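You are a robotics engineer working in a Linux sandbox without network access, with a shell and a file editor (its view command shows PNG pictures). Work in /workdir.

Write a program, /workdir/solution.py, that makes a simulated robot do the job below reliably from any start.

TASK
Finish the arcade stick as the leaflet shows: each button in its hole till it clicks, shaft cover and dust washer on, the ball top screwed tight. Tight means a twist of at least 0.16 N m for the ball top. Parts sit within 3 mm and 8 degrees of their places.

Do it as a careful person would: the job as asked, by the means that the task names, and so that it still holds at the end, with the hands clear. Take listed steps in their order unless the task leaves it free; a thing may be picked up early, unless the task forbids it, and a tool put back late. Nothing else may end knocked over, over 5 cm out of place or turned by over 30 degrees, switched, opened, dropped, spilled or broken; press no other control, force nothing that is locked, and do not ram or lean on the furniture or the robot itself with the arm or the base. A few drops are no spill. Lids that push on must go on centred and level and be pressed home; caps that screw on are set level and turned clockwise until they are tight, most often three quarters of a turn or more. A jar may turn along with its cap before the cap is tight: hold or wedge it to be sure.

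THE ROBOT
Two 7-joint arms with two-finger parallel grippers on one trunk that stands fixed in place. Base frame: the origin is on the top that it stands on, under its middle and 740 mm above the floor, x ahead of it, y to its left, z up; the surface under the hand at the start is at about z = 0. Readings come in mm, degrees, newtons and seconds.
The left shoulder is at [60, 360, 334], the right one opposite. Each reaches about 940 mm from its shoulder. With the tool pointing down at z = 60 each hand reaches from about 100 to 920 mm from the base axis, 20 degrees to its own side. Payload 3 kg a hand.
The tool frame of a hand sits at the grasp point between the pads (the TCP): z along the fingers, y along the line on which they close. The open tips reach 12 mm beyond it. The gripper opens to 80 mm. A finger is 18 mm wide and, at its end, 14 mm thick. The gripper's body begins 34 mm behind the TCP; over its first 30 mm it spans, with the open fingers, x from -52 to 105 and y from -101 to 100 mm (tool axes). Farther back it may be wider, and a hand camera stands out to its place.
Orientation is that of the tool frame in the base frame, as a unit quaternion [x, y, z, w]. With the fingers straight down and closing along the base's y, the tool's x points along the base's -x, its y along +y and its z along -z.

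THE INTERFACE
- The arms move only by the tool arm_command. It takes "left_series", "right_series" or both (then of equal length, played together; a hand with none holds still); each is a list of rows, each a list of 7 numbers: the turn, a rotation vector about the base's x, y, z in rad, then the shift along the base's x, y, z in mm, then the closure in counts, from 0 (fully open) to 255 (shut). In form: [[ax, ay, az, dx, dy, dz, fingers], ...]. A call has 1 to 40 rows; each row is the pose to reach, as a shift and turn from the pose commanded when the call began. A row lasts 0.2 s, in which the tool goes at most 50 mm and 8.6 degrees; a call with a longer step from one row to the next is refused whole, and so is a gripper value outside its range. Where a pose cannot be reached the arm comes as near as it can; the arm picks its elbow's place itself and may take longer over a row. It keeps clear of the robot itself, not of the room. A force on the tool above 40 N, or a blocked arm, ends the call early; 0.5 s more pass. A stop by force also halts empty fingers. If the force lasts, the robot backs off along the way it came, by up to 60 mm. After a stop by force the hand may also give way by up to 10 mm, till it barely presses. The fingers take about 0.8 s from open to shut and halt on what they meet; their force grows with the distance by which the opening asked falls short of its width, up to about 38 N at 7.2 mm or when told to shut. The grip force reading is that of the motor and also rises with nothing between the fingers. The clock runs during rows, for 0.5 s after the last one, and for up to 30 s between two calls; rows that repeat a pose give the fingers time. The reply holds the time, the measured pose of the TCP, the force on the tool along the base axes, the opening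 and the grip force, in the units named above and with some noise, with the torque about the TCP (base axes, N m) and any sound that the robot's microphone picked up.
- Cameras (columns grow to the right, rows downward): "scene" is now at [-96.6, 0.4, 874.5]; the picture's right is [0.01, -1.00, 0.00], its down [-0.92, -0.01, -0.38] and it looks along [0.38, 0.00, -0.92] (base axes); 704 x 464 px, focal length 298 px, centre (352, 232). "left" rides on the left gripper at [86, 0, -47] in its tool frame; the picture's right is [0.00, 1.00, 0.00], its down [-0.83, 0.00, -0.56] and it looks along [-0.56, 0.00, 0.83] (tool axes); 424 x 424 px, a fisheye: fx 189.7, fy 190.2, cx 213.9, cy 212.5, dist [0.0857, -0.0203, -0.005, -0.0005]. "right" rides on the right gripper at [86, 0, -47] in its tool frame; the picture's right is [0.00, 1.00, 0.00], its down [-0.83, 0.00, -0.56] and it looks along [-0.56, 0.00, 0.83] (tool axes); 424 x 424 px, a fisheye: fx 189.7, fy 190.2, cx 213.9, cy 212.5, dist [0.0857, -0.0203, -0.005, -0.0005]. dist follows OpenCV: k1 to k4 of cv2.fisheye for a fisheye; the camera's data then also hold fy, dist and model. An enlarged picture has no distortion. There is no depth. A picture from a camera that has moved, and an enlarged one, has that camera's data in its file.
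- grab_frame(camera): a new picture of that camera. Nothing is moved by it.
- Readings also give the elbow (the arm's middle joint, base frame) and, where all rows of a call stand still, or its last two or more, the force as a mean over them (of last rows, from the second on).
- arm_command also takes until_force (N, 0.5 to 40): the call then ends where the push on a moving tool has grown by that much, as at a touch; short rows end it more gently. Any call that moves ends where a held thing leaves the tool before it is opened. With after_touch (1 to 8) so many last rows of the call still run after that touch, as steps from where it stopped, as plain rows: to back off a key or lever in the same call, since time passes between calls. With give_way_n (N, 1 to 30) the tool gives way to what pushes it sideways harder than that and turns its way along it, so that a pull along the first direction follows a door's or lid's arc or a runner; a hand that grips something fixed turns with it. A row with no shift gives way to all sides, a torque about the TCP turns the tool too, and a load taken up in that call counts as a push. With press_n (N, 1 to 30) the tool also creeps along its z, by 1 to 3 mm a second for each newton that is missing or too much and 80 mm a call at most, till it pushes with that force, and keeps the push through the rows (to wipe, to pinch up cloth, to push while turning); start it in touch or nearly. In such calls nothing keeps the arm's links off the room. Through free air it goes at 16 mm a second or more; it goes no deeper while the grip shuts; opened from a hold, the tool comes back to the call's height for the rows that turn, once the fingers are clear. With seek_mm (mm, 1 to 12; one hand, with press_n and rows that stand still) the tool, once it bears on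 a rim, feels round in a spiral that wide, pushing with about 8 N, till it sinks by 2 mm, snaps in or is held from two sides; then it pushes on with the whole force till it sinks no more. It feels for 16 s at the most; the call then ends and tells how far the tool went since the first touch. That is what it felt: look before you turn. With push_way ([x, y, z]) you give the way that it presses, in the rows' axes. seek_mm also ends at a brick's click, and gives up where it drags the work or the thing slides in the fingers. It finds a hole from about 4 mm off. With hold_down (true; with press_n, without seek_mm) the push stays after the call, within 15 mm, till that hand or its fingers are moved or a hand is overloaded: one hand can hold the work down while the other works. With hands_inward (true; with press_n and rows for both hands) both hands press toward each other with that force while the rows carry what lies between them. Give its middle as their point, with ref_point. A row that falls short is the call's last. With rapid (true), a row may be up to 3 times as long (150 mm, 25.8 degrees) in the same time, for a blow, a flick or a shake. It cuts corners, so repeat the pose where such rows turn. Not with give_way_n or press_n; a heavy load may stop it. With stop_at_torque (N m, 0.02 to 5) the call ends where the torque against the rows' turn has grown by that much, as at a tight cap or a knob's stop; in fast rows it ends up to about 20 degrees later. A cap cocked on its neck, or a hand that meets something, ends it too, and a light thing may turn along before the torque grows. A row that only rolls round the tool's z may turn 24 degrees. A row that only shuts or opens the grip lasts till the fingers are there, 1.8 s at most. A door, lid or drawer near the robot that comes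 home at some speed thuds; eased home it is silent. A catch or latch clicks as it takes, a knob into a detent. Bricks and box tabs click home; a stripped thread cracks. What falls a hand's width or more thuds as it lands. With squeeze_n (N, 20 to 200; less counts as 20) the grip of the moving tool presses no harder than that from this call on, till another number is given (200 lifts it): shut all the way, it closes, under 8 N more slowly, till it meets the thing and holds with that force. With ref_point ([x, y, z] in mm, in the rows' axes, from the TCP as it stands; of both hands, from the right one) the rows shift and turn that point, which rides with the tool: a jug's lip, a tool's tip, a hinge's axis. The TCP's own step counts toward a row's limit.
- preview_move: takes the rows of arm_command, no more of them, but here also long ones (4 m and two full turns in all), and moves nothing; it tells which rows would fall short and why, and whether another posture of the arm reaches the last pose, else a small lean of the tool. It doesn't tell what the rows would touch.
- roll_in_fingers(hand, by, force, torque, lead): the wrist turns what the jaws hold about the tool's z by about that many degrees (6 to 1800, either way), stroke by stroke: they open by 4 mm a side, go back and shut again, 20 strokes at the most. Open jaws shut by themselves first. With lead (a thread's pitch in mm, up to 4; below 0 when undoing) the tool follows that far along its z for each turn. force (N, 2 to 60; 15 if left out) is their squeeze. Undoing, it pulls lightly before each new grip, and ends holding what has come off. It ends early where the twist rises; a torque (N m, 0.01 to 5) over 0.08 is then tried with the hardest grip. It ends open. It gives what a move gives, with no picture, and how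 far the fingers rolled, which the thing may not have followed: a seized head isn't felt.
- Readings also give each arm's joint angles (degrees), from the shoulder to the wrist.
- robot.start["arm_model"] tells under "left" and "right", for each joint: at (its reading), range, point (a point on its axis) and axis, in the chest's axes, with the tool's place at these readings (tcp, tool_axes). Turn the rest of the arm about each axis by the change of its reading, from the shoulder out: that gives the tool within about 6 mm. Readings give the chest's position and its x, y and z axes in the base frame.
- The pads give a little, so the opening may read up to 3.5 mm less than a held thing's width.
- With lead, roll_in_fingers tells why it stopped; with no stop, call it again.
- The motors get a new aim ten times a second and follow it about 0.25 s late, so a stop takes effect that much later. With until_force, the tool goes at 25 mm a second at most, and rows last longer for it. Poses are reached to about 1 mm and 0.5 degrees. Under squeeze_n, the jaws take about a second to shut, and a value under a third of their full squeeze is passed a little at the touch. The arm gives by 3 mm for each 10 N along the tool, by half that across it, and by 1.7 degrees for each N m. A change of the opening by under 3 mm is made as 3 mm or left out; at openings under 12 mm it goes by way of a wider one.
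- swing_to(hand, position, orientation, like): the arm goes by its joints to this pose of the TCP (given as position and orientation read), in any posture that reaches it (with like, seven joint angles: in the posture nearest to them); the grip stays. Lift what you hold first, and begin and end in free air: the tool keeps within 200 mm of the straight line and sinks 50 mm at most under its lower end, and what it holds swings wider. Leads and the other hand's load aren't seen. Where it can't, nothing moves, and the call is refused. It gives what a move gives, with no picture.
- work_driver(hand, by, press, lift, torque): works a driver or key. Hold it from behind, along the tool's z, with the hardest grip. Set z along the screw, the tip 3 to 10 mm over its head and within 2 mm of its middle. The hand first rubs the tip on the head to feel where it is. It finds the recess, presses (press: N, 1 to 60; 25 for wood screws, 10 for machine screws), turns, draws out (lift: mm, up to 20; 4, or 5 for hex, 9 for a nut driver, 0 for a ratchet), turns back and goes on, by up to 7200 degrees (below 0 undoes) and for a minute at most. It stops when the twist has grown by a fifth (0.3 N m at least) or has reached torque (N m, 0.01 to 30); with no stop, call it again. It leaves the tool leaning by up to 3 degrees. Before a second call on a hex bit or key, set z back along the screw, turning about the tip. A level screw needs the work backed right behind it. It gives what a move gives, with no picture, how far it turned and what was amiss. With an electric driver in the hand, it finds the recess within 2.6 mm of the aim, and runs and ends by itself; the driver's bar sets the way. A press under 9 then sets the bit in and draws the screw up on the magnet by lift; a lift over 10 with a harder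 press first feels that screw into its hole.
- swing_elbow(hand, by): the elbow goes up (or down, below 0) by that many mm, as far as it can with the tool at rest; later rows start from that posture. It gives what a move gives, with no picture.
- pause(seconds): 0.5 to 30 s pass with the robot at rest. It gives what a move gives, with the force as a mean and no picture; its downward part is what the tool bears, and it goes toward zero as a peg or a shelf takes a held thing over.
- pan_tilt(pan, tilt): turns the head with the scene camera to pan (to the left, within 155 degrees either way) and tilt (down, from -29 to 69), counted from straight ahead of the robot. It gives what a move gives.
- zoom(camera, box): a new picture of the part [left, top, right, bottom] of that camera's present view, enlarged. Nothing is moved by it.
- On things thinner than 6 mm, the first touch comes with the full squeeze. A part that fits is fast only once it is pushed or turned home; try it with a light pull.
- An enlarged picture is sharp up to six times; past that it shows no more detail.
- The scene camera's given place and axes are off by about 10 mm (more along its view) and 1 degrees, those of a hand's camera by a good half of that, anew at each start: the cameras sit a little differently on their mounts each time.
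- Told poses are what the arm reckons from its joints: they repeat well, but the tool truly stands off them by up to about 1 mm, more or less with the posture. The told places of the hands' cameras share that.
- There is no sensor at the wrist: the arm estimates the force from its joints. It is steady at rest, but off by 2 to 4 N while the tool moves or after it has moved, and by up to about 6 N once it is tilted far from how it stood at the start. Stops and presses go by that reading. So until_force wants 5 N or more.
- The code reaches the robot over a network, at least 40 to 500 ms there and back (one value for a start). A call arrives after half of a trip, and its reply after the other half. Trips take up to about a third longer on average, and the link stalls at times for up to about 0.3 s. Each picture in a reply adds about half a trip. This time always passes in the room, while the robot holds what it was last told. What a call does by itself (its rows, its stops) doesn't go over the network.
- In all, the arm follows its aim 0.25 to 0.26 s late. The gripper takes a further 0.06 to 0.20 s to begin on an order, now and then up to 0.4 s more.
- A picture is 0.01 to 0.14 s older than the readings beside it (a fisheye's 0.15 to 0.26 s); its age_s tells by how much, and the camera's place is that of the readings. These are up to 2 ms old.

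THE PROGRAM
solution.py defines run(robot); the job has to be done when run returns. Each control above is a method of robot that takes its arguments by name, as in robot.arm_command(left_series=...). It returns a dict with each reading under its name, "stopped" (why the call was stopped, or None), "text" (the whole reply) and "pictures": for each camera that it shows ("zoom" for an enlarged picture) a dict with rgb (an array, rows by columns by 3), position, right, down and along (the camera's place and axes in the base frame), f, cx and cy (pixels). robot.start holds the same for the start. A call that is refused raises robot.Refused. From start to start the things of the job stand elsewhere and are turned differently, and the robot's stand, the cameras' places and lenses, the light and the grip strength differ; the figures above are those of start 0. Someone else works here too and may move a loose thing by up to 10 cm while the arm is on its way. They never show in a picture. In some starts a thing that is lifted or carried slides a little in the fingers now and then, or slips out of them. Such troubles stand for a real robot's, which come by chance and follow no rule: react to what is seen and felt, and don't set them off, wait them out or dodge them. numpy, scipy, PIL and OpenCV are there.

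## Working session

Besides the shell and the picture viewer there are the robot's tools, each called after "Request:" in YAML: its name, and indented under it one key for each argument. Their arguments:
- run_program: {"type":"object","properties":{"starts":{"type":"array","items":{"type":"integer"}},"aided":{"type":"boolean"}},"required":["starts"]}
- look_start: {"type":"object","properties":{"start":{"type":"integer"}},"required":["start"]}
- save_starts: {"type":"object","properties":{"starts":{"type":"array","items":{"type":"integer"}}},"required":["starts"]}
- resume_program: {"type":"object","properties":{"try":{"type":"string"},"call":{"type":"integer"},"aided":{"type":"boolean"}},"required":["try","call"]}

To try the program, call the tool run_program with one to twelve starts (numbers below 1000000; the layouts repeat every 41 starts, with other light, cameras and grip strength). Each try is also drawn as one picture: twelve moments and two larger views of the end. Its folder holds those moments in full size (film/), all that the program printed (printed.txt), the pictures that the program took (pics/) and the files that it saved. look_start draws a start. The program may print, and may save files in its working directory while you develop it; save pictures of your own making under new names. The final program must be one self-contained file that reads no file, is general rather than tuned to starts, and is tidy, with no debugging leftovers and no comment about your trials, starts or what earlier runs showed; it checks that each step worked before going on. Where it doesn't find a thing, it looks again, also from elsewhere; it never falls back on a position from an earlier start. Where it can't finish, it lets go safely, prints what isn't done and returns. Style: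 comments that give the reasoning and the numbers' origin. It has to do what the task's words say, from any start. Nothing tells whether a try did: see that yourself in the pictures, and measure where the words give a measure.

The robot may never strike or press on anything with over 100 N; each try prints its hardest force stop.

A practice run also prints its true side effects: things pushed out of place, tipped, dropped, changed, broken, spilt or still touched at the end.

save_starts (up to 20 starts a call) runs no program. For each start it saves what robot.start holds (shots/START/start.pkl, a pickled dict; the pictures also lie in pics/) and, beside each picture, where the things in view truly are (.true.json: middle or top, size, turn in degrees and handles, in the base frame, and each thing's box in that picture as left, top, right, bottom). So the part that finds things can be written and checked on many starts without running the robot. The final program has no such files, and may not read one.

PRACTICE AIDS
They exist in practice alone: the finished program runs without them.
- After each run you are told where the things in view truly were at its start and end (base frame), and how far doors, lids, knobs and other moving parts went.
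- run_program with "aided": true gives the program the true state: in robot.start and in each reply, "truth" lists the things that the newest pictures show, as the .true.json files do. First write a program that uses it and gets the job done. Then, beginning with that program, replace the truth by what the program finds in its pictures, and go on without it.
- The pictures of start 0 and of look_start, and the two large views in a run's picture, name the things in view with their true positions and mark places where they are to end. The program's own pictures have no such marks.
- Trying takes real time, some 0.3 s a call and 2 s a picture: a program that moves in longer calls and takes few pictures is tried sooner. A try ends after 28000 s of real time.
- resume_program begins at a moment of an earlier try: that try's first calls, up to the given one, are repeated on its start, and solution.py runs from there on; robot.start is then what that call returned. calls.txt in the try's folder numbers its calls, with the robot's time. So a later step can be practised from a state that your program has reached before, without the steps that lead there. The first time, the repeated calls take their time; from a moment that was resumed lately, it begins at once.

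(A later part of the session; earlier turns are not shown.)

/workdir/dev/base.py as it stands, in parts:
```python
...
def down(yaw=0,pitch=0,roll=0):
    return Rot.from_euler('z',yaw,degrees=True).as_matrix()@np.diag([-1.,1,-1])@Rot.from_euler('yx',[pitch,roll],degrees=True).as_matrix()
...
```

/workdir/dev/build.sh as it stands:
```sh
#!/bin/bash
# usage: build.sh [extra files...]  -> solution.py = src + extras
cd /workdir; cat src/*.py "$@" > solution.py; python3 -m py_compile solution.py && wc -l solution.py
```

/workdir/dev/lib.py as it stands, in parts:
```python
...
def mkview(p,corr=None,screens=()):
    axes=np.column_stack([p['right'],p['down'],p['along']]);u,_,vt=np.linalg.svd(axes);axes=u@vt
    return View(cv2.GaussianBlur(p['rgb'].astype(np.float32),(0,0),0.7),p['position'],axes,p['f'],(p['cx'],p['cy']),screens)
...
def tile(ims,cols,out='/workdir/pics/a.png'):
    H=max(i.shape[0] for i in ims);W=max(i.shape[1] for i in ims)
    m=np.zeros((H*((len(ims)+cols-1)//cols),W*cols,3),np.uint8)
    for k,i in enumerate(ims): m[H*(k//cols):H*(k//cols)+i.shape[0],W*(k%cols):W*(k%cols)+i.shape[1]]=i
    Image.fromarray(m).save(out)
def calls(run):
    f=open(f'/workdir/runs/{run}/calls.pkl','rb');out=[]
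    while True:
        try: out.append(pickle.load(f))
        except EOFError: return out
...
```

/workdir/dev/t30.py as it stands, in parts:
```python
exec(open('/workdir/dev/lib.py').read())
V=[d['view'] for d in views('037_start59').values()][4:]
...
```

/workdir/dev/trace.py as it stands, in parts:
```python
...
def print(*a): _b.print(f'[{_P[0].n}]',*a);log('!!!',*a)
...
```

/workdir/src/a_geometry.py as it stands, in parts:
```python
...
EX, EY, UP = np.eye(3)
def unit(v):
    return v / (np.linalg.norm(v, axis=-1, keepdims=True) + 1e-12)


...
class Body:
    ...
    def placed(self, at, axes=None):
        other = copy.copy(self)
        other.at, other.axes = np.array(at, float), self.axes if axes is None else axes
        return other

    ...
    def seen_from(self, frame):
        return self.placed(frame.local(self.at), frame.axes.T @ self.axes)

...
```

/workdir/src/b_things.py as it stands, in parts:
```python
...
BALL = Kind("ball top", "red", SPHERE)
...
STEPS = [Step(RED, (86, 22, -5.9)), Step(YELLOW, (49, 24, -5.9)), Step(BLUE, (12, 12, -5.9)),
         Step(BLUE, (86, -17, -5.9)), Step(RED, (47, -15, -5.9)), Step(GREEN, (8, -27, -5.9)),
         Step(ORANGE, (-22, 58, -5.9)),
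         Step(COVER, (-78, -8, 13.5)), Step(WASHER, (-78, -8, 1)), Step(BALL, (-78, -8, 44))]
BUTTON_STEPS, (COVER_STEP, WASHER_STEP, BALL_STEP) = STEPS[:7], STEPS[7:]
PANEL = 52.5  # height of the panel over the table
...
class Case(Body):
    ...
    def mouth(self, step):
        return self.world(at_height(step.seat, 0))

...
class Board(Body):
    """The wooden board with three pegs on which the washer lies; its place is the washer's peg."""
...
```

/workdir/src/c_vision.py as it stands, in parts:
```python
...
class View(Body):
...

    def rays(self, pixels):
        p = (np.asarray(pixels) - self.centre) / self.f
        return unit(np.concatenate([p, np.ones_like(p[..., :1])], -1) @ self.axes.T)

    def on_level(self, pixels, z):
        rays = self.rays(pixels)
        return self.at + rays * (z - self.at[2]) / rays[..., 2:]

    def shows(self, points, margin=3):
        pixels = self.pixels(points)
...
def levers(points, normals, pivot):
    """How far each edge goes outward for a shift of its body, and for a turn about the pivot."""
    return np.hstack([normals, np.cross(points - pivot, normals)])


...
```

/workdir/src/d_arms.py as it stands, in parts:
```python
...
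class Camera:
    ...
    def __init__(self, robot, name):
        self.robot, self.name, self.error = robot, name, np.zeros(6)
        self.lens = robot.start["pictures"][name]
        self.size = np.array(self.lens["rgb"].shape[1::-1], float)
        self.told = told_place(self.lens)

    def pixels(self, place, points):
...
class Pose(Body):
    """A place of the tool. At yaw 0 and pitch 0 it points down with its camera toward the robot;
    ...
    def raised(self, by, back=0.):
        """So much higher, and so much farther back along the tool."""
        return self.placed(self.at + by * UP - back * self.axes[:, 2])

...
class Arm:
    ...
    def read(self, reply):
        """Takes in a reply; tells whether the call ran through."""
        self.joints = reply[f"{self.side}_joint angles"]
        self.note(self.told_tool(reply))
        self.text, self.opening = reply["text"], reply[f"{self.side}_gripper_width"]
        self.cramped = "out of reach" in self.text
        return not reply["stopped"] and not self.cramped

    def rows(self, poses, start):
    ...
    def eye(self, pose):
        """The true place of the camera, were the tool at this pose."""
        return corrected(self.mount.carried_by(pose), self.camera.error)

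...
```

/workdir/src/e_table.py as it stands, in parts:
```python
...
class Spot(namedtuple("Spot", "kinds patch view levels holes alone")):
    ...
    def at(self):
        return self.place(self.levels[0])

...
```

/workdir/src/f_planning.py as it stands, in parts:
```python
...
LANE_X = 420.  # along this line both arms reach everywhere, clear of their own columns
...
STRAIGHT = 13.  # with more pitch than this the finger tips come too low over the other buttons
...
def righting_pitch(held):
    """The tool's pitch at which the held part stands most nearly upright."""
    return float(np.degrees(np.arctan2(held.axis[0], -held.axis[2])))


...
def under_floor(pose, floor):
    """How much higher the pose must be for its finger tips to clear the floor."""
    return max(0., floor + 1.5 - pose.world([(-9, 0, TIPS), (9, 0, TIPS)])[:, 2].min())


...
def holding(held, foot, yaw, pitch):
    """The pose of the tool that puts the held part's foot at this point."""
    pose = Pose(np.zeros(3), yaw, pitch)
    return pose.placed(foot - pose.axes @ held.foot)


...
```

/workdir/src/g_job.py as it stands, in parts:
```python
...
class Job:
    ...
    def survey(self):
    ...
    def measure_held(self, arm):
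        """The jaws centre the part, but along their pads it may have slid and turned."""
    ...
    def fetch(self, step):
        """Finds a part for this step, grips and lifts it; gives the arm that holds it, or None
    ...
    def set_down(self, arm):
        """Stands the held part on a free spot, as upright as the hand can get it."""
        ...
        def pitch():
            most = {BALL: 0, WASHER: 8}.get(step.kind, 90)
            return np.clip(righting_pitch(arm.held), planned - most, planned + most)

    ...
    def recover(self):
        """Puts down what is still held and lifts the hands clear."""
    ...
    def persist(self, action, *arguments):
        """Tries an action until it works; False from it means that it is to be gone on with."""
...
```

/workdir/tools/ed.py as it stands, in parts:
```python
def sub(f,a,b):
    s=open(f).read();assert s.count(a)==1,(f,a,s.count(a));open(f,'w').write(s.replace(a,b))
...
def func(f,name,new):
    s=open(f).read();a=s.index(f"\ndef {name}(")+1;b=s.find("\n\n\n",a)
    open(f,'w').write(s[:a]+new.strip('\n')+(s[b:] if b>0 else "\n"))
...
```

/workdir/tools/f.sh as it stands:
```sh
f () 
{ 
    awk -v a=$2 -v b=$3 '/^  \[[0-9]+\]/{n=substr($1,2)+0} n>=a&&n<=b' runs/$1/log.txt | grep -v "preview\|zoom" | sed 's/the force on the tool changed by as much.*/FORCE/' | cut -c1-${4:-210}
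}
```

View /workdir/runs/038_start59/film.png

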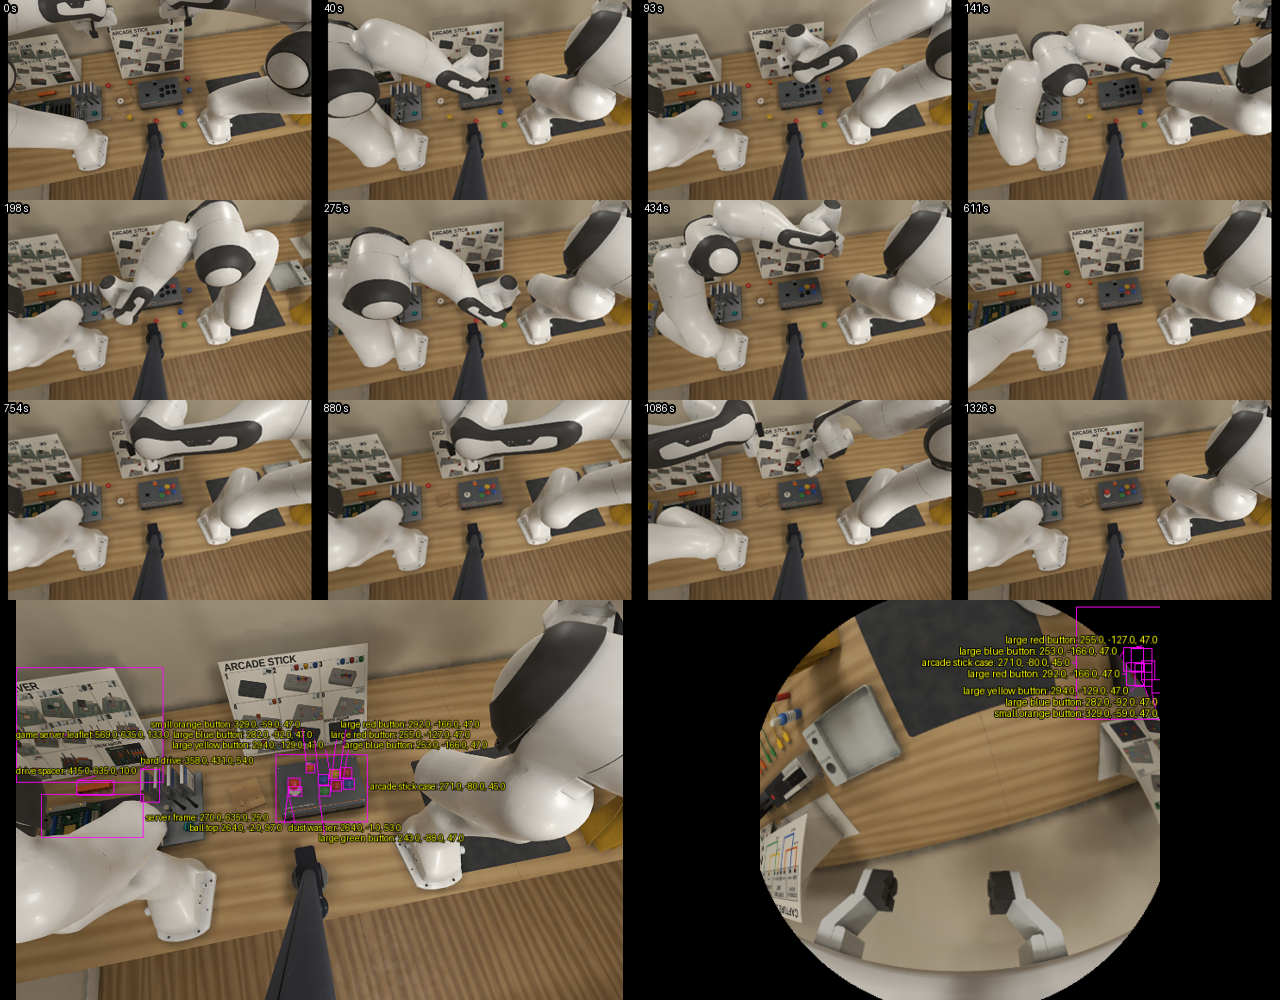

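```bash
cd /workdir; ls shots | tr '\n' ' '; ls shots/3 shots/3/pics; cat dev/lib.py | head -60; ls pics | head -40
```

```text
0 1 10 11 12 13 14 15 16 17 18 19 2 3 4 5 6 7 8 9 shots/3:
pics
start.pkl

shots/3/pics:
000_left.json
000_left.png
000_left.true.json
000_right.json
000_right.png
000_right.true.json
000_scene.json
000_scene.png
000_scene.true.json
import glob,pickle,sys,numpy as np,cv2
from PIL import Image
np.set_printoptions(precision=2,suppress=True,linewidth=200)
exec(''.join(open(f).read() for f in sorted(glob.glob('/workdir/src/*.py'))))
def mkview(p,corr=None,screens=()):
    axes=np.column_stack([p['right'],p['down'],p['along']]);u,_,vt=np.linalg.svd(axes);axes=u@vt
    return View(cv2.GaussianBlur(p['rgb'].astype(np.float32),(0,0),0.7),p['position'],axes,p['f'],(p['cx'],p['cy']),screens)
def overlay(view,bodies,scale=1,reach=1.5,screens=(),text='',gain=1.0,crop=None):
    im=cv2.resize(np.clip(view.rgb*gain,0,255).astype(np.uint8),None,fx=scale,fy=scale,interpolation=cv2.INTER_CUBIC)
    allp=[]
    for b in bodies:
        pts,n,off,sure=trace(view,b,reach,screens)
        for p,q,s in zip(view.pixels(pts)*scale,view.pixels(pts+n*off[:,None])*scale,sure):
            cv2.circle(im,(int(p[0]),int(p[1])),1,(0,255,255) if s>.5 else (255,0,255),-1)
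            if s>.5: cv2.line(im,(int(p[0]),int(p[1])),(int(q[0]),int(q[1])),(255,255,255),1)
        allp.append(view.pixels(pts)*scale)
    if crop:
        a=np.vstack(allp+[view.pixels(bodies[0].at)[None]*scale]);c=(a.min(0)+a.max(0))/2;h=max(40,(a.max(0)-a.min(0)).max()*.65)
        im=cv2.resize(cv2.getRectSubPix(im,(int(2*h),int(2*h)),(float(c[0]),float(c[1]))),(crop,crop),interpolation=cv2.INTER_AREA)
    for k,t in enumerate(text.split('\n')): cv2.putText(im,t,(3,12+13*k),0,.4,(255,255,0))
    return im
def tile(ims,cols,out='/workdir/pics/a.png'):
    H=max(i.shape[0] for i in ims);W=max(i.shape[1] for i in ims)
    m=np.zeros((H*((len(ims)+cols-1)//cols),W*cols,3),np.uint8)
    for k,i in enumerate(ims): m[H*(k//cols):H*(k//cols)+i.shape[0],W*(k%cols):W*(k%cols)+i.shape[1]]=i
    Image.fromarray(m).save(out)
def calls(run):
    f=open(f'/workdir/runs/{run}/calls.pkl','rb');out=[]
    while True:
        try: out.append(pickle.load(f))
        except EOFError: return out
KINDS={k.name:k for k in(RED,YELLOW,BLUE,GREEN,ORANGE,COVER,WASHER,BALL)}
def views(run):
    f=open(f'/workdir/runs/{run}/views.pkl','rb');out={}
    while True:
        try: d=pickle.load(f)
        except EOFError: return out
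        tool=Body(*d['tool'][1:3]);d['tool']=tool
        d['case']=Case(d['case'][1],heading(d['case'][2][:,0]),STEPS[:d['done']])
        d['view']=View(d['rgb'].astype(np.float32),d['at'],d['axes'],d['f'],d['c'],[b.carried_by(tool) for b in finger_boxes(d['opening'])+HAND_BOXES[:1]]);out[d['n']]=d
a.png
m0.png
m1.png
m2.png
m3.png
m4.png
```

```bash
cd /workdir; cat > dev/t31.py <<'E'
exec(open('/workdir/dev/lib.py').read())
import json
ims=[]
for run in sorted(glob.glob('runs/029_*')+glob.glob('runs/036_*')+glob.glob('runs/038_*')):
    C=calls(run[5:])
    T=C[0][2].get('truth') or []
    z=[c for c in C if c[0]=='zoom' and c[1]['camera']=='scene'][0][2]
    T=(z.get('truth') or [])+T
    L=[o for o in T if 'stick leaflet' in o['name']]
    if not L: print(run,'no leaflet');continue
    v=mkview(z['pictures']['zoom']);o=L[0]
    c=v.pixels(np.array([o['centre']],float))[0]
    im=cv2.getRectSubPix(np.clip(v.rgb,0,255).astype(np.uint8),(300,200),(float(c[0]),float(max(c[1],100))))
    im=cv2.resize(im,None,fx=1.4,fy=1.4,interpolation=cv2.INTER_CUBIC);cv2.putText(im,run[5:],(3,12),0,.4,(255,255,0));ims.append(im)
tile(ims,4)
E
python3 dev/t31.py
```

```text
runs/036_start57 no leaflet
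```

View /workdir/pics/a.png

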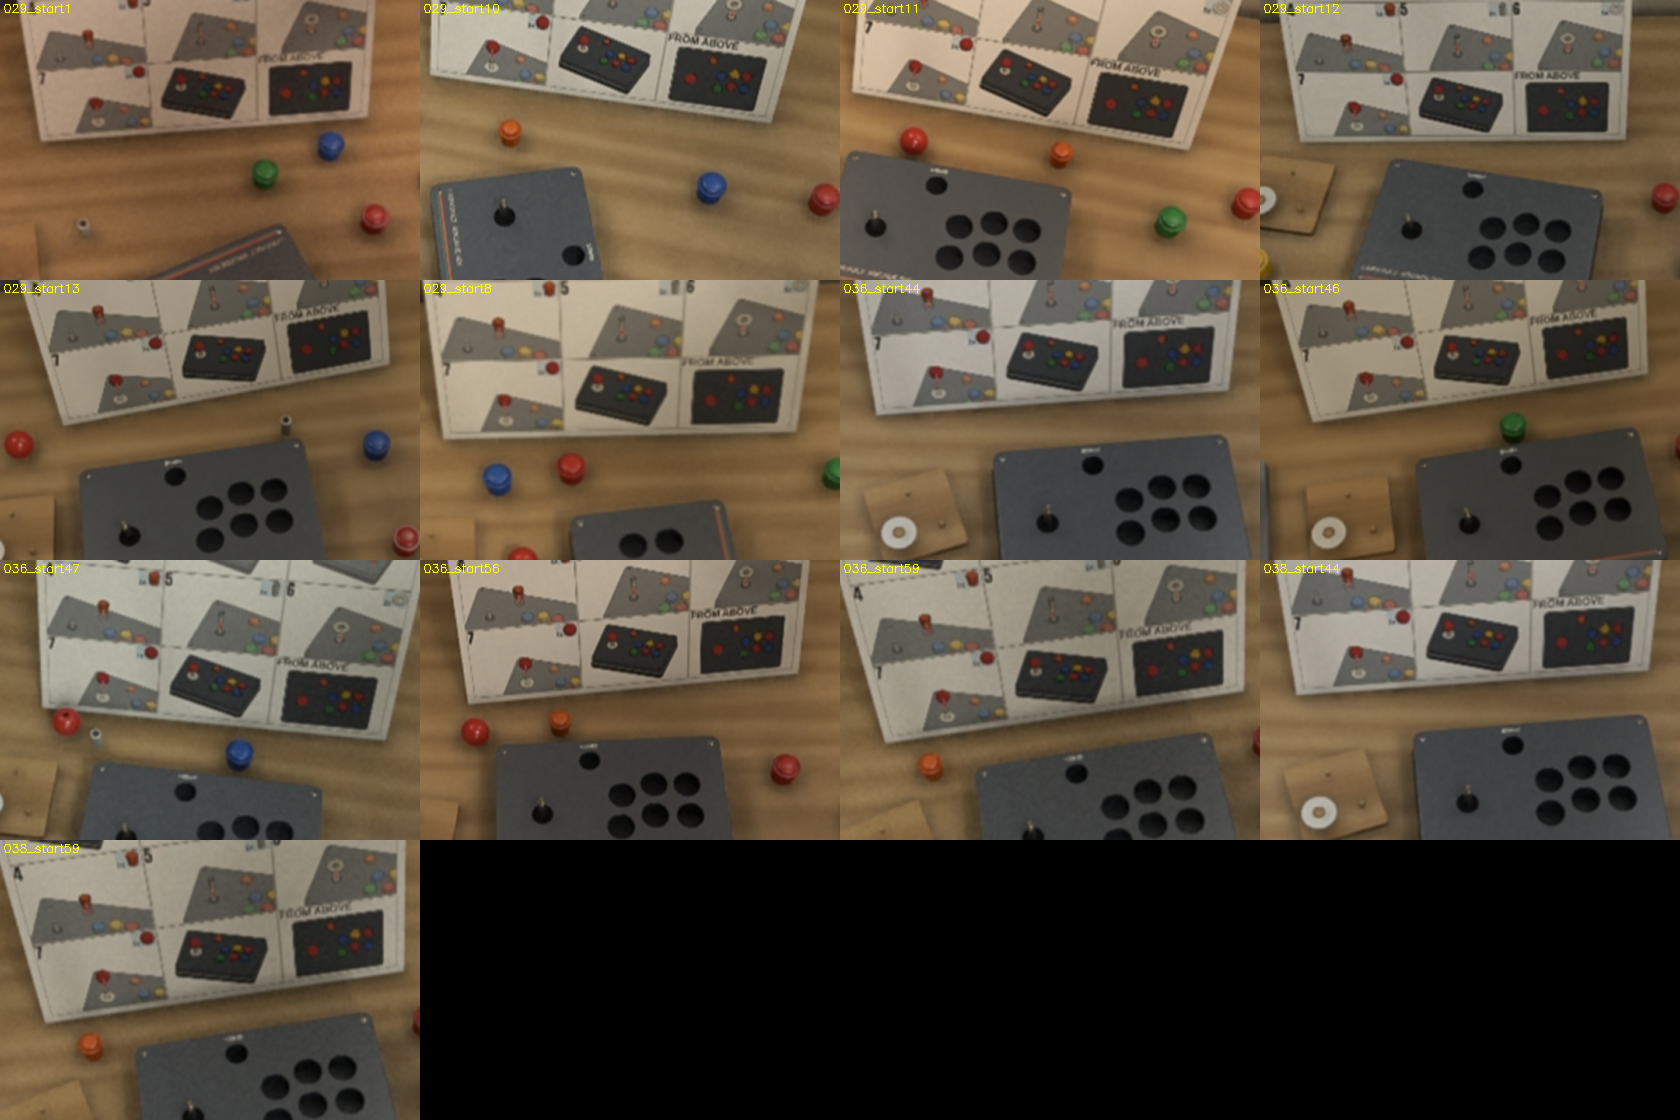

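```bash
cd /workdir; cat src/*.py > /tmp/s.py; awk 'length>100{print FILENAME":"FNR": "length": "$0}' src/*.py; python3 -m pyflakes /tmp/s.py 2>&1 | head; python3 - <<'E'
import re,ast,collections
s=open('/tmp/s.py').read()
t=ast.parse(s)
names=collections.Counter(re.findall(r'[A-Za-z_]\w*',s))
for n in ast.walk(t):
    if isinstance(n,(ast.FunctionDef,ast.ClassDef)) and names[n.name]<2: print('unused',n.name)
    if isinstance(n,ast.Name) and isinstance(n.ctx,ast.Store) and names[n.id]<2: print('unused var',n.id)
    if isinstance(n,ast.Attribute) and isinstance(n.ctx,ast.Store) and names[n.attr]<2: print('unused attr',n.attr)
    if isinstance(n,ast.FunctionDef):
        body=ast.get_source_segment(s,n)
        for a in n.args.args:
            if len(re.findall(r'\b'+a.arg+r'\b',body))<2 and a.arg!='self': print('unused arg',n.name,a.arg)
E
cat tools/ed.py; cat tools/stats.py
```

```text
src/c_vision.py:174: 101:     spread = np.r_[np.repeat(spread, 3), case_spread, case_spread, 0.01, 0.01, 0.01, case_spread / 3]
src/c_vision.py:182: 101:             rows.append(np.hstack([-levers(points, normals, view.at) @ np.kron(np.eye(2), view.axes),
src/f_planning.py:135: 101:     by_lane = [[start, *(Pose([LANE_X, *pose.at[1:]], pose.yaw) for pose in (start, end)), end, goal]
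src/g_job.py:195: 101:         """The step's seat alone shows too few edges, so the nearest button holes are in view too."""
src/g_job.py:304: 101:             rim = holding(arm.held, self.case.mouth(step) + entry.height * UP, arm.pose.yaw, pitch())
python3.13: No module named pyflakes
unused on_level
unused var BALL_STEP
def sub(f,a,b):
    s=open(f).read();assert s.count(a)==1,(f,a,s.count(a));open(f,'w').write(s.replace(a,b))
def meth(f,name,new):
    s=open(f).read();assert s.count(f"    def {name}(")==1;a=s.index(f"    def {name}(");b=a
    while True:
        b=s.index("\n\n",b+1)
        if s[b+2:b+10] in ("    def ","    # Ha","    # Lo","    # Mo","    @pro","    @sta") or s[b+2]=="\n": break
    open(f,'w').write(s[:a]+new.strip('\n')+s[b:])
def func(f,name,new):
    s=open(f).read();a=s.index(f"\ndef {name}(")+1;b=s.find("\n\n\n",a)
    open(f,'w').write(s[:a]+new.strip('\n')+(s[b:] if b>0 else "\n"))
A,B,C,D,E,F,G=[f'/workdir/src/{n}.py' for n in 'a_geometry b_things c_vision d_arms e_table f_planning g_job'.split()]
import sys,re,glob
for d in sorted(sum((glob.glob(f'/workdir/runs/{p}_*') for p in sys.argv[1:]),[])):
    try: L=open(d+'/log.txt').read().split('=== STEP ')[1:]
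    except FileNotFoundError: continue
    if not L: continue
    S={}
    for s in L:
        k=int(s[0]);e=S.setdefault(k,[0,0,0,0]);e[0]+=1;e[1]+=s.count('seek_mm');e[2]+=s.count('!!! Setback');e[3]+=s.count('\nHELD')
    t=re.findall(r'\] ([\d.]+)s ',L[-1]) if L else ['0']
    print(d.split('/')[-1].ljust(13),' '.join((f"{e[0]}"+('s'*e[1] if e[1]<4 else f's{e[1]}')+(f"!{e[2]}" if e[2] else '')).ljust(6) for k,e in S.items()),'OK' if 'is finished' in L[-1] else 'FAIL',t[-1] if t else '',re.findall(r'CPU (\d+)',L[-1]))
```

```bash
cd /workdir; python3 - <<'E'
exec(open('/workdir/tools/ed.py').read())
sub(C,'''    spread = np.r_[np.repeat(spread, 3), case_spread, case_spread, 0.01, 0.01, 0.01, case_spread / 3]
''','''    spread = np.r_[np.repeat(spread, 3), [case_spread] * 2, [0.01] * 3, case_spread / 3]
''')
sub(C,'''            rows.append(np.hstack([-levers(points, normals, view.at) @ np.kron(np.eye(2), view.axes),
                                   levers(points, normals, case.at)]))
''','''            own = levers(points, normals, view.at) @ np.kron(np.eye(2), view.axes)
            rows.append(np.hstack([-own, levers(points, normals, case.at)]))
''')
sub(C,'''    def on_level(self, pixels, z):
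        rays = self.rays(pixels)
        return self.at + rays * (z - self.at[2]) / rays[..., 2:]

''','')
sub(C,'''    def rays(self, pixels):
        p = (np.asarray(pixels) - self.centre) / self.f
        return unit(np.concatenate([p, np.ones_like(p[..., :1])], -1) @ self.axes.T)

''','')
sub(F,'''    by_lane = [[start, *(Pose([LANE_X, *pose.at[1:]], pose.yaw) for pose in (start, end)), end, goal]
''','''    by_lane = [[start, *(Pose([LANE_X, *p.at[1:]], p.yaw) for p in (start, end)), end, goal]
''')
sub(G,'''"""The step's seat alone shows too few edges, so the nearest button holes are in view too."""''','''"""The step's seat alone shows too few edges, so some button holes are in view too."""''')
sub(G,'''            rim = holding(arm.held, self.case.mouth(step) + entry.height * UP, arm.pose.yaw, pitch())
''','''            foot = self.case.mouth(step) + entry.height * UP
            rim = holding(arm.held, foot, arm.pose.yaw, pitch())
''')
sub(B,'''BUTTON_STEPS, (COVER_STEP, WASHER_STEP, BALL_STEP) = STEPS[:7], STEPS[7:]''','''BUTTON_STEPS, COVER_STEP, WASHER_STEP = STEPS[:7], STEPS[7], STEPS[8]''')
E
grep -n "rays(\|on_level\|BALL_STEP" src/*.py dev/hook.py dev/trace.py dev/x*.py dev/t26.py; cat dev/x6.py; cat dev/x7.py | head -40; . tools/f.sh; grep -n "STEP 8" runs/036_start47/log.txt | head -3
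```

```text
# only the shaft steps; the buttons stay on the table
import os
def main(job):
    for a in job.arms: job.persist(job.calibrate_hand,a)
    job.persist(job.calibrate_scene)
    for step in STEPS[7:]:
        job.at_seat,job.tried,job.regrets=False,[],[]
        if not job.persist(job.attempt,step): job.persist(job.recover);break
        job.done.append(step)
    job.persist(job.park,job.arms);print('done',len(job.done),'The arcade stick is finished.' if len(job.done)==3 else '')
# goes on from a moment of an earlier try, with that try's calibration (RESUME is prepended)
def run(robot):
    st=dict(robot.start);st['pictures']=dict(st.get('pictures') or {})
    for c in('scene','left','right'):
        if c not in st['pictures']: st['pictures'][c]=robot.grab_frame(camera=c)['pictures'][c]
    if 'left_position' not in st: st={**robot.pause(seconds=.5),'pictures':st['pictures']}
    class R:
        start=st;Refused=robot.Refused
        def __getattr__(s,n): return getattr(robot,n)
    _P[0]=rb=Proxy(R());_J[0]=job=Job(rb)
    errs,case,done,last=RESUME
    for cam,e in zip((job.arms[0].camera,job.arms[1].camera,job.scene),errs): cam.error=np.array(e)
    job.done+=STEPS[:done];job.case=Case(case[:2],case[2],job.done)
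    job.table=Survey(job.scene.zoom(FIELD),job.case,None);job.table.other&=MAP[...,0]>500
    for a in job.arms: a.closure=closure_for(a.opening)
    try:
        for step in STEPS[done:last]:
            job.at_seat,job.tried,job.regrets=False,[],[]
            if not job.persist(job.attempt,step): job.persist(job.recover);break
            job.done.append(step)
        job.persist(job.park,job.arms);print('done',len(job.done),'The arcade stick is finished.' if len(job.done)==last else '')
    except Exception: log(_tb.format_exc());raise
773:=== STEP 8 dust washer
809:=== STEP 8 dust washer
846:=== STEP 8 dust washer
```

```bash
cd /workdir; cat > dev/x10.py <<'E'
# pinches of a washer that lies flat on the table, at several pitches
_g=grasps;_want=[None]
def grasps(room,arms,part,onward,inertia):
    o=_g(room,arms,part,onward,inertia)
    if _want[0] is None: return o
    p,x=_want[0]
    o=[k for k in o if k.pose.pitch==p and k.opening>0]
    return [k._replace(cost=k.cost+20*abs(part.seen_from(k.pose).at[0]-x)) for k in o]
def main(job):
    for a in job.arms: job.persist(job.calibrate_hand,a)
    job.persist(job.calibrate_scene)
    step=STEPS[8]
    job.survey();job.set_down(job.fetch(step))
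    for w in [(9,0),(9,-7),(15,0),(15,-7),(24,0),(24,-7),(33,-7),(-15,0),(-15,7),(-24,7)]:
        _want[0]=w;job.regrets=[];job.tried=[]
        try:
            job.survey();arm=job.fetch(step);h=arm.held.at.copy();job.measure_held(arm)
            print('RESULT',w,'held',h,'opening',arm.opening,'axis',arm.held.axis,'pitch',righting_pitch(arm.held))
            job.set_down(arm)
        except Setback as e:
            print('RESULT',w,e);job.recover()
E
dev/build.sh dev/hook.py dev/trace.py dev/x10.py
```

```text
1900 solution.py
```

Request:
run_program:
  starts: [0,47]
  aided: true

```text
start 0: the program ran to its end; ended at 685 s after 399 calls; force stops 0; side effects: none; picture: runs/039_start0/film.png
truly, at the start (base frame, mm): arcade stick case middle [320.0, -15.0, 45.0], turned -90.0 degrees; shaft cover middle [296.0, 224.0, 14.0], turned -127.0 degrees; dust washer middle [387.0, 227.0, 23.0], turned -93.0 degrees; large blue button middle [421.0, -183.0, 14.0], turned 77.0 degrees; large yellow button middle [450.0, -5.0, 14.0], turned -53.0 degrees; large red button middle [310.0, -309.0, 14.0], turned 80.0 degrees; large green button middle [100.0, -134.0, 14.0], turned -18.0 degrees; large red button middle [170.0, 7.0, 14.0], turned 39.0 degrees; large blue button middle [254.0, -249.0, 14.0], turned 54.0 degrees; small orange button middle [84.0, 91.0, 14.0], turned 175.0 degrees; ball top middle [170.0, 98.0, 16.0], turned 23.0 degrees; arcade stick leaflet middle [597.0, -45.0, 133.0], turned -87.0 degrees; hard drive middle [408.0, 317.0, 54.0], turned -90.0 degrees; hard drive middle [408.0, 355.0, 54.0], turned -90.0 degrees; hard drive middle [408.0, 393.0, 54.0], turned -90.0 degrees; hard drive middle [408.0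, 431.0, 54.0], turned -90.0 degrees
truly, at the end (base frame, mm): arcade stick case middle [320.0, -15.0, 45.0], turned -90.0 degrees; shaft cover middle [296.0, 224.0, 14.0], turned -127.0 degrees; dust washer middle [478.0, -352.0, 1.0], turned 119.0 degrees; large blue button middle [421.0, -183.0, 14.0], turned 77.0 degrees; large yellow button middle [450.0, -5.0, 14.0], turned -53.0 degrees; large red button middle [310.0, -309.0, 14.0], turned 80.0 degrees; large green button middle [100.0, -134.0, 14.0], turned -18.0 degrees; large red button middle [170.0, 7.0, 14.0], turned 39.0 degrees; large blue button middle [254.0, -249.0, 14.0], turned 54.0 degrees; small orange button middle [84.0, 91.0, 14.0], turned 175.0 degrees; ball top middle [170.0, 98.0, 16.0], turned 23.0 degrees; arcade stick leaflet middle [597.0, -45.0, 133.0], turned -87.0 degrees; server frame middle [320.0, 635.0, 25.0], turned -90.0 degrees; drive spacer middle [465.0, 635.0, 10.0], turned -90.0 degrees; hard drive middle [408.0, 431.0, 54.0], turned -90.0 degrees; game server leaflet middle [619.0, 635.0, 133.0], turned -90.0 degrees
[102] RESULT (9, 0) held [-1.59 -0.   12.71] opening 36.1 axis [ 0.16  0.   -0.99] pitch 9.406030753666967
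[136] RESULT (9, -7) held [-6.22  0.   11.83] opening 35.8 axis [ 0.16  0.   -0.99] pitch 9.348244498938797
[167] RESULT (15, 0) the dust washer is not between the fingers
[193] RESULT (15, -7) held [-7.7  -0.   12.15] opening 35.8 axis [ 0.27  0.01 -0.96] pitch 15.565485465441427
[222] RESULT (24, 0) the dust washer is not between the fingers
[249] RESULT (24, -7) held [-4.7  -0.   13.01] opening 35.8 axis [ 0.41  0.01 -0.91] pitch 24.35099409675324
[283] RESULT (33, -7) held [-6.92 -0.   12.48] opening 35.8 axis [ 0.54 -0.   -0.84] pitch 32.90766356851101
[319] RESULT (-15, 0) the dust washer is not between the fingers
[359] RESULT (-15, 7) held [ 7.38  0.   11.88] opening 36.1 axis [-0.26  0.   -0.97] pitch -15.10436349062179
[391] RESULT (-24, 7) held [ 9.03  0.   11.54] opening 35.8 axis [-0.33  0.01 -0.94] pitch -19.52385849773444

start 47: the program ran to its end; ended at 585 s after 358 calls; force stops 0; side effects: none; picture: runs/039_start47/film.png
truly, at the start (base frame, mm): arcade stick case middle [270.0, 35.0, 45.0], turned -90.0 degrees; shaft cover middle [404.0, 174.0, 14.0], turned -5.0 degrees; dust washer middle [297.0, 283.0, 23.0], turned -89.0 degrees; large blue button middle [270.0, -175.0, 14.0], turned -177.0 degrees; large yellow button middle [219.0, 243.0, 14.0], turned 73.0 degrees; large red button middle [175.0, -196.0, 14.0], turned 117.0 degrees; large green button middle [148.0, 4.0, 14.0], turned 158.0 degrees; large red button middle [250.0, -290.0, 14.0], turned 152.0 degrees; large blue button middle [403.0, 2.0, 14.0], turned -49.0 degrees; small orange button middle [187.0, 308.0, 14.0], turned 112.0 degrees; ball top middle [421.0, 214.0, 16.0], turned 160.0 degrees; arcade stick leaflet middle [545.0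, 42.0, 133.0], turned -89.0 degrees; hard drive middle [358.0, 481.0, 54.0], turned -90.0 degrees; hard drive middle [358.0, 443.0, 54.0], turned -90.0 degrees; hard drive middle [358.0, 405.0, 54.0], turned -90.0 degrees; hard drive middle [358.0, 367.0, 54.0], turned -90.0 degrees
truly, at the end (base frame, mm): arcade stick case middle [270.0, 35.0, 45.0], turned -90.0 degrees; shaft cover middle [404.0, 174.0, 14.0], turned -5.0 degrees; dust washer middle [509.0, -338.0, 1.0], turned -89.0 degrees; large blue button middle [270.0, -175.0, 14.0], turned -177.0 degrees; large yellow button middle [219.0, 243.0, 14.0], turned 73.0 degrees; large red button middle [175.0, -196.0, 14.0], turned 117.0 degrees; large green button middle [148.0, 4.0, 14.0], turned 158.0 degrees; large red button middle [250.0, -290.0, 14.0], turned 152.0 degrees; large blue button middle [403.0, 2.0, 14.0], turned -49.0 degrees; small orange button middle [187.0, 308.0, 14.0], turned 112.0 degrees; ball top middle [421.0, 214.0, 16.0], turned 160.0 degrees; arcade stick leaflet middle [545.0, 42.0, 133.0], turned -89.0 degrees; hard drive middle [358.0, 481.0, 54.0], turned -90.0 degrees; server frame middle [270.0, 685.0, 25.0], turned -90.0 degrees; game server leaflet middle [569.0, 685.0, 133.0], turned -90.0 degrees; drive spacer middle [415.0, 685.0, 10.0], turned -90.0 degrees
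[99] RESULT (9, 0) held [-1.76  0.   12.6 ] opening 36.0 axis [ 0.16  0.   -0.99] pitch 9.40023917847321
[130] RESULT (9, -7) held [-5.84 -0.   11.79] opening 36.0 axis [ 0.16  0.   -0.99] pitch 9.368169559167333
[158] RESULT (15, 0) the dust washer is not between the fingers
[183] RESULT (15, -7) held [-7.59  0.   12.06] opening 35.6 axis [ 0.26  0.   -0.97] pitch 15.109773559917215
[211] RESULT (24, 0) the dust washer is not between the fingers
[236] RESULT (24, -7) held [-8.53 -0.   11.64] opening 36.0 axis [ 0.41 -0.01 -0.91] pitch 24.369511731690192
[240] RESULT (24, -7) a move was stopped
[265] RESULT (33, -7) held [-5.93 -0.   13.44] opening 35.6 axis [ 0.55  0.   -0.84] pitch 33.13239383361148
[294] RESULT (-15, 0) the dust washer is not between the fingers
[319] RESULT (-15, 7) held [ 7.73  0.   12.18] opening 35.6 axis [-0.25  0.01 -0.97] pitch -14.633934887038926
[350] RESULT (-24, 7) held [ 8.83 -0.   11.48] opening 35.6 axis [-0.41  0.   -0.91] pitch -23.929302372457204
```

```bash
cd /workdir; python3 - <<'E'
exec(open('/workdir/tools/ed.py').read())
func(F,'grasp_pose','''
def grasp_pose(part, yaw, pitch, aside=0.):
    """The part's grip lies 4 mm short of the finger tips, toward their lower corner; a ball taken
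    straight lies in the middle of the pads. aside shifts the grasp along the tool's x.
    Also tells by how much the floor keeps the tips from getting that far down."""
    pose, bottom = Pose(np.zeros(3), yaw, pitch), part.at[2] - part.depth
    floor = PANEL if bottom > Board.PEG_HEIGHT else min(bottom, Board.HEIGHT)
    if part.at[2] - floor < 3:  # of so flat a part nothing but that corner gets a hold
        aside = -pitch
    bite = np.array([np.clip(aside - 6 * np.sin(np.radians(pitch)), -7, 7), 0,
                     3 if part.kind is BALL and abs(pitch) < STRAIGHT else 8])
    along = abs(part.axis @ pose.axes[:, 1]) > 0.7  # taken end to end
    pose = pose.placed(part.at + (0 if along else part.shape.grip) * part.axis - pose.axes @ bite)
    short = under_floor(pose, floor)
    return pose.raised(short), short
''')
E
. tools/f.sh; f 039_start47 230 246 260
```

```text
  [230] 383.2s arm r 6  at [503.1, -331.0, 41.0] f [-0.2, 1.6, -0.1] tz 0.12 w 47.6 
  [231] 385.8s arm r 10 {'until_force': 8} at [502.6, -331.1, 15.8] f [-0.1, 2.6, -0.2] tz 0.1 w 47.6 
  [232] 387.6s arm r 11 {'until_force': 5} at [502.7, -330.9, 14.9] f [-0.4, 2.4, 0.8] tz 0.0 w 47.6 stopped in row 7 (right hand): FORCE
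  [233] 389.0s arm r 1 {'squeeze_n': 20} at [502.7, -331.0, 14.9] f [0.0, 2.2, 0.1] tz -0.02 w 36.0 
  [234] 390.4s arm r 4  at [502.6, -331.0, 39.7] f [-1.0, 2.1, -1.2] tz -0.01 w 36.0 
  [235] 392.0s arm r 5  at [516.6, -335.1, 72.2] f [-0.5, 1.5, -1.6] tz 0.07 w 36.0 
HELD [-6.26 -0.05 12.56] axis [ 0.41 -0.01 -0.91] support 0.76 off [ 0.18 -0.24 -0.82] true tilt 3
!!! RESULT (24, -7) held [-8.53 -0.   11.64] opening 36.0 axis [ 0.41 -0.01 -0.91] pitch 24.369511731690192
CHOOSE right [ 515.51 -335.83   16.14] yaw -15 pitch 24.4 cost 4.7 best 4.7 crowd 0.0 way [108, 108, 46]
  [238] 394.6s arm r 4  at [516.0, -334.9, 107.7] f [-1.0, 0.8, -1.7] tz -0.03 w 36.0 
  [239] 395.8s arm r 3  at [515.7, -336.1, 107.7] f [-0.5, 1.3, -1.5] tz 0.07 w 36.0 
  [240] 398.7s arm r 6 {'until_force': 12} at [515.1, -335.4, 46.5] f [-1.4, 0.9, -0.9] tz 0.19 w 22.4 stopped in row 6 (right hand): the held thing left the tool; the commanded pose is now the measured one
!!! RESULT (24, -7) a move was stopped
  [241] 399.5s arm l 1  at [328.8, 659.7, 400.1] f [0.5, -1.2, -0.4] tz 0.02 w 80.0 
  [242] 400.2s arm r 1  at [515.2, -335.5, 46.5] f [-1.4, 1.0, -0.7] tz 0.17 w 0.0 
  [244] 402.3s arm r 5  at [515.2, -335.5, 135.1] f [-1.4, 1.1, -0.6] tz -0.07 w 0.0 
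  [245] 405.7s arm r 14  at [329.7, -659.4, 400.4] f [1.0, 1.2, -0.7] tz -0.01 w 0.0 
  [246] 406.9s arm r 3  at [329.6, -659.3, 399.5] f [0.5, 1.1, -1.0] tz -0.01 w 0.0 
```

```bash
cd /workdir; dev/build.sh dev/hook.py dev/trace.py
```

```text
1881 solution.py
```

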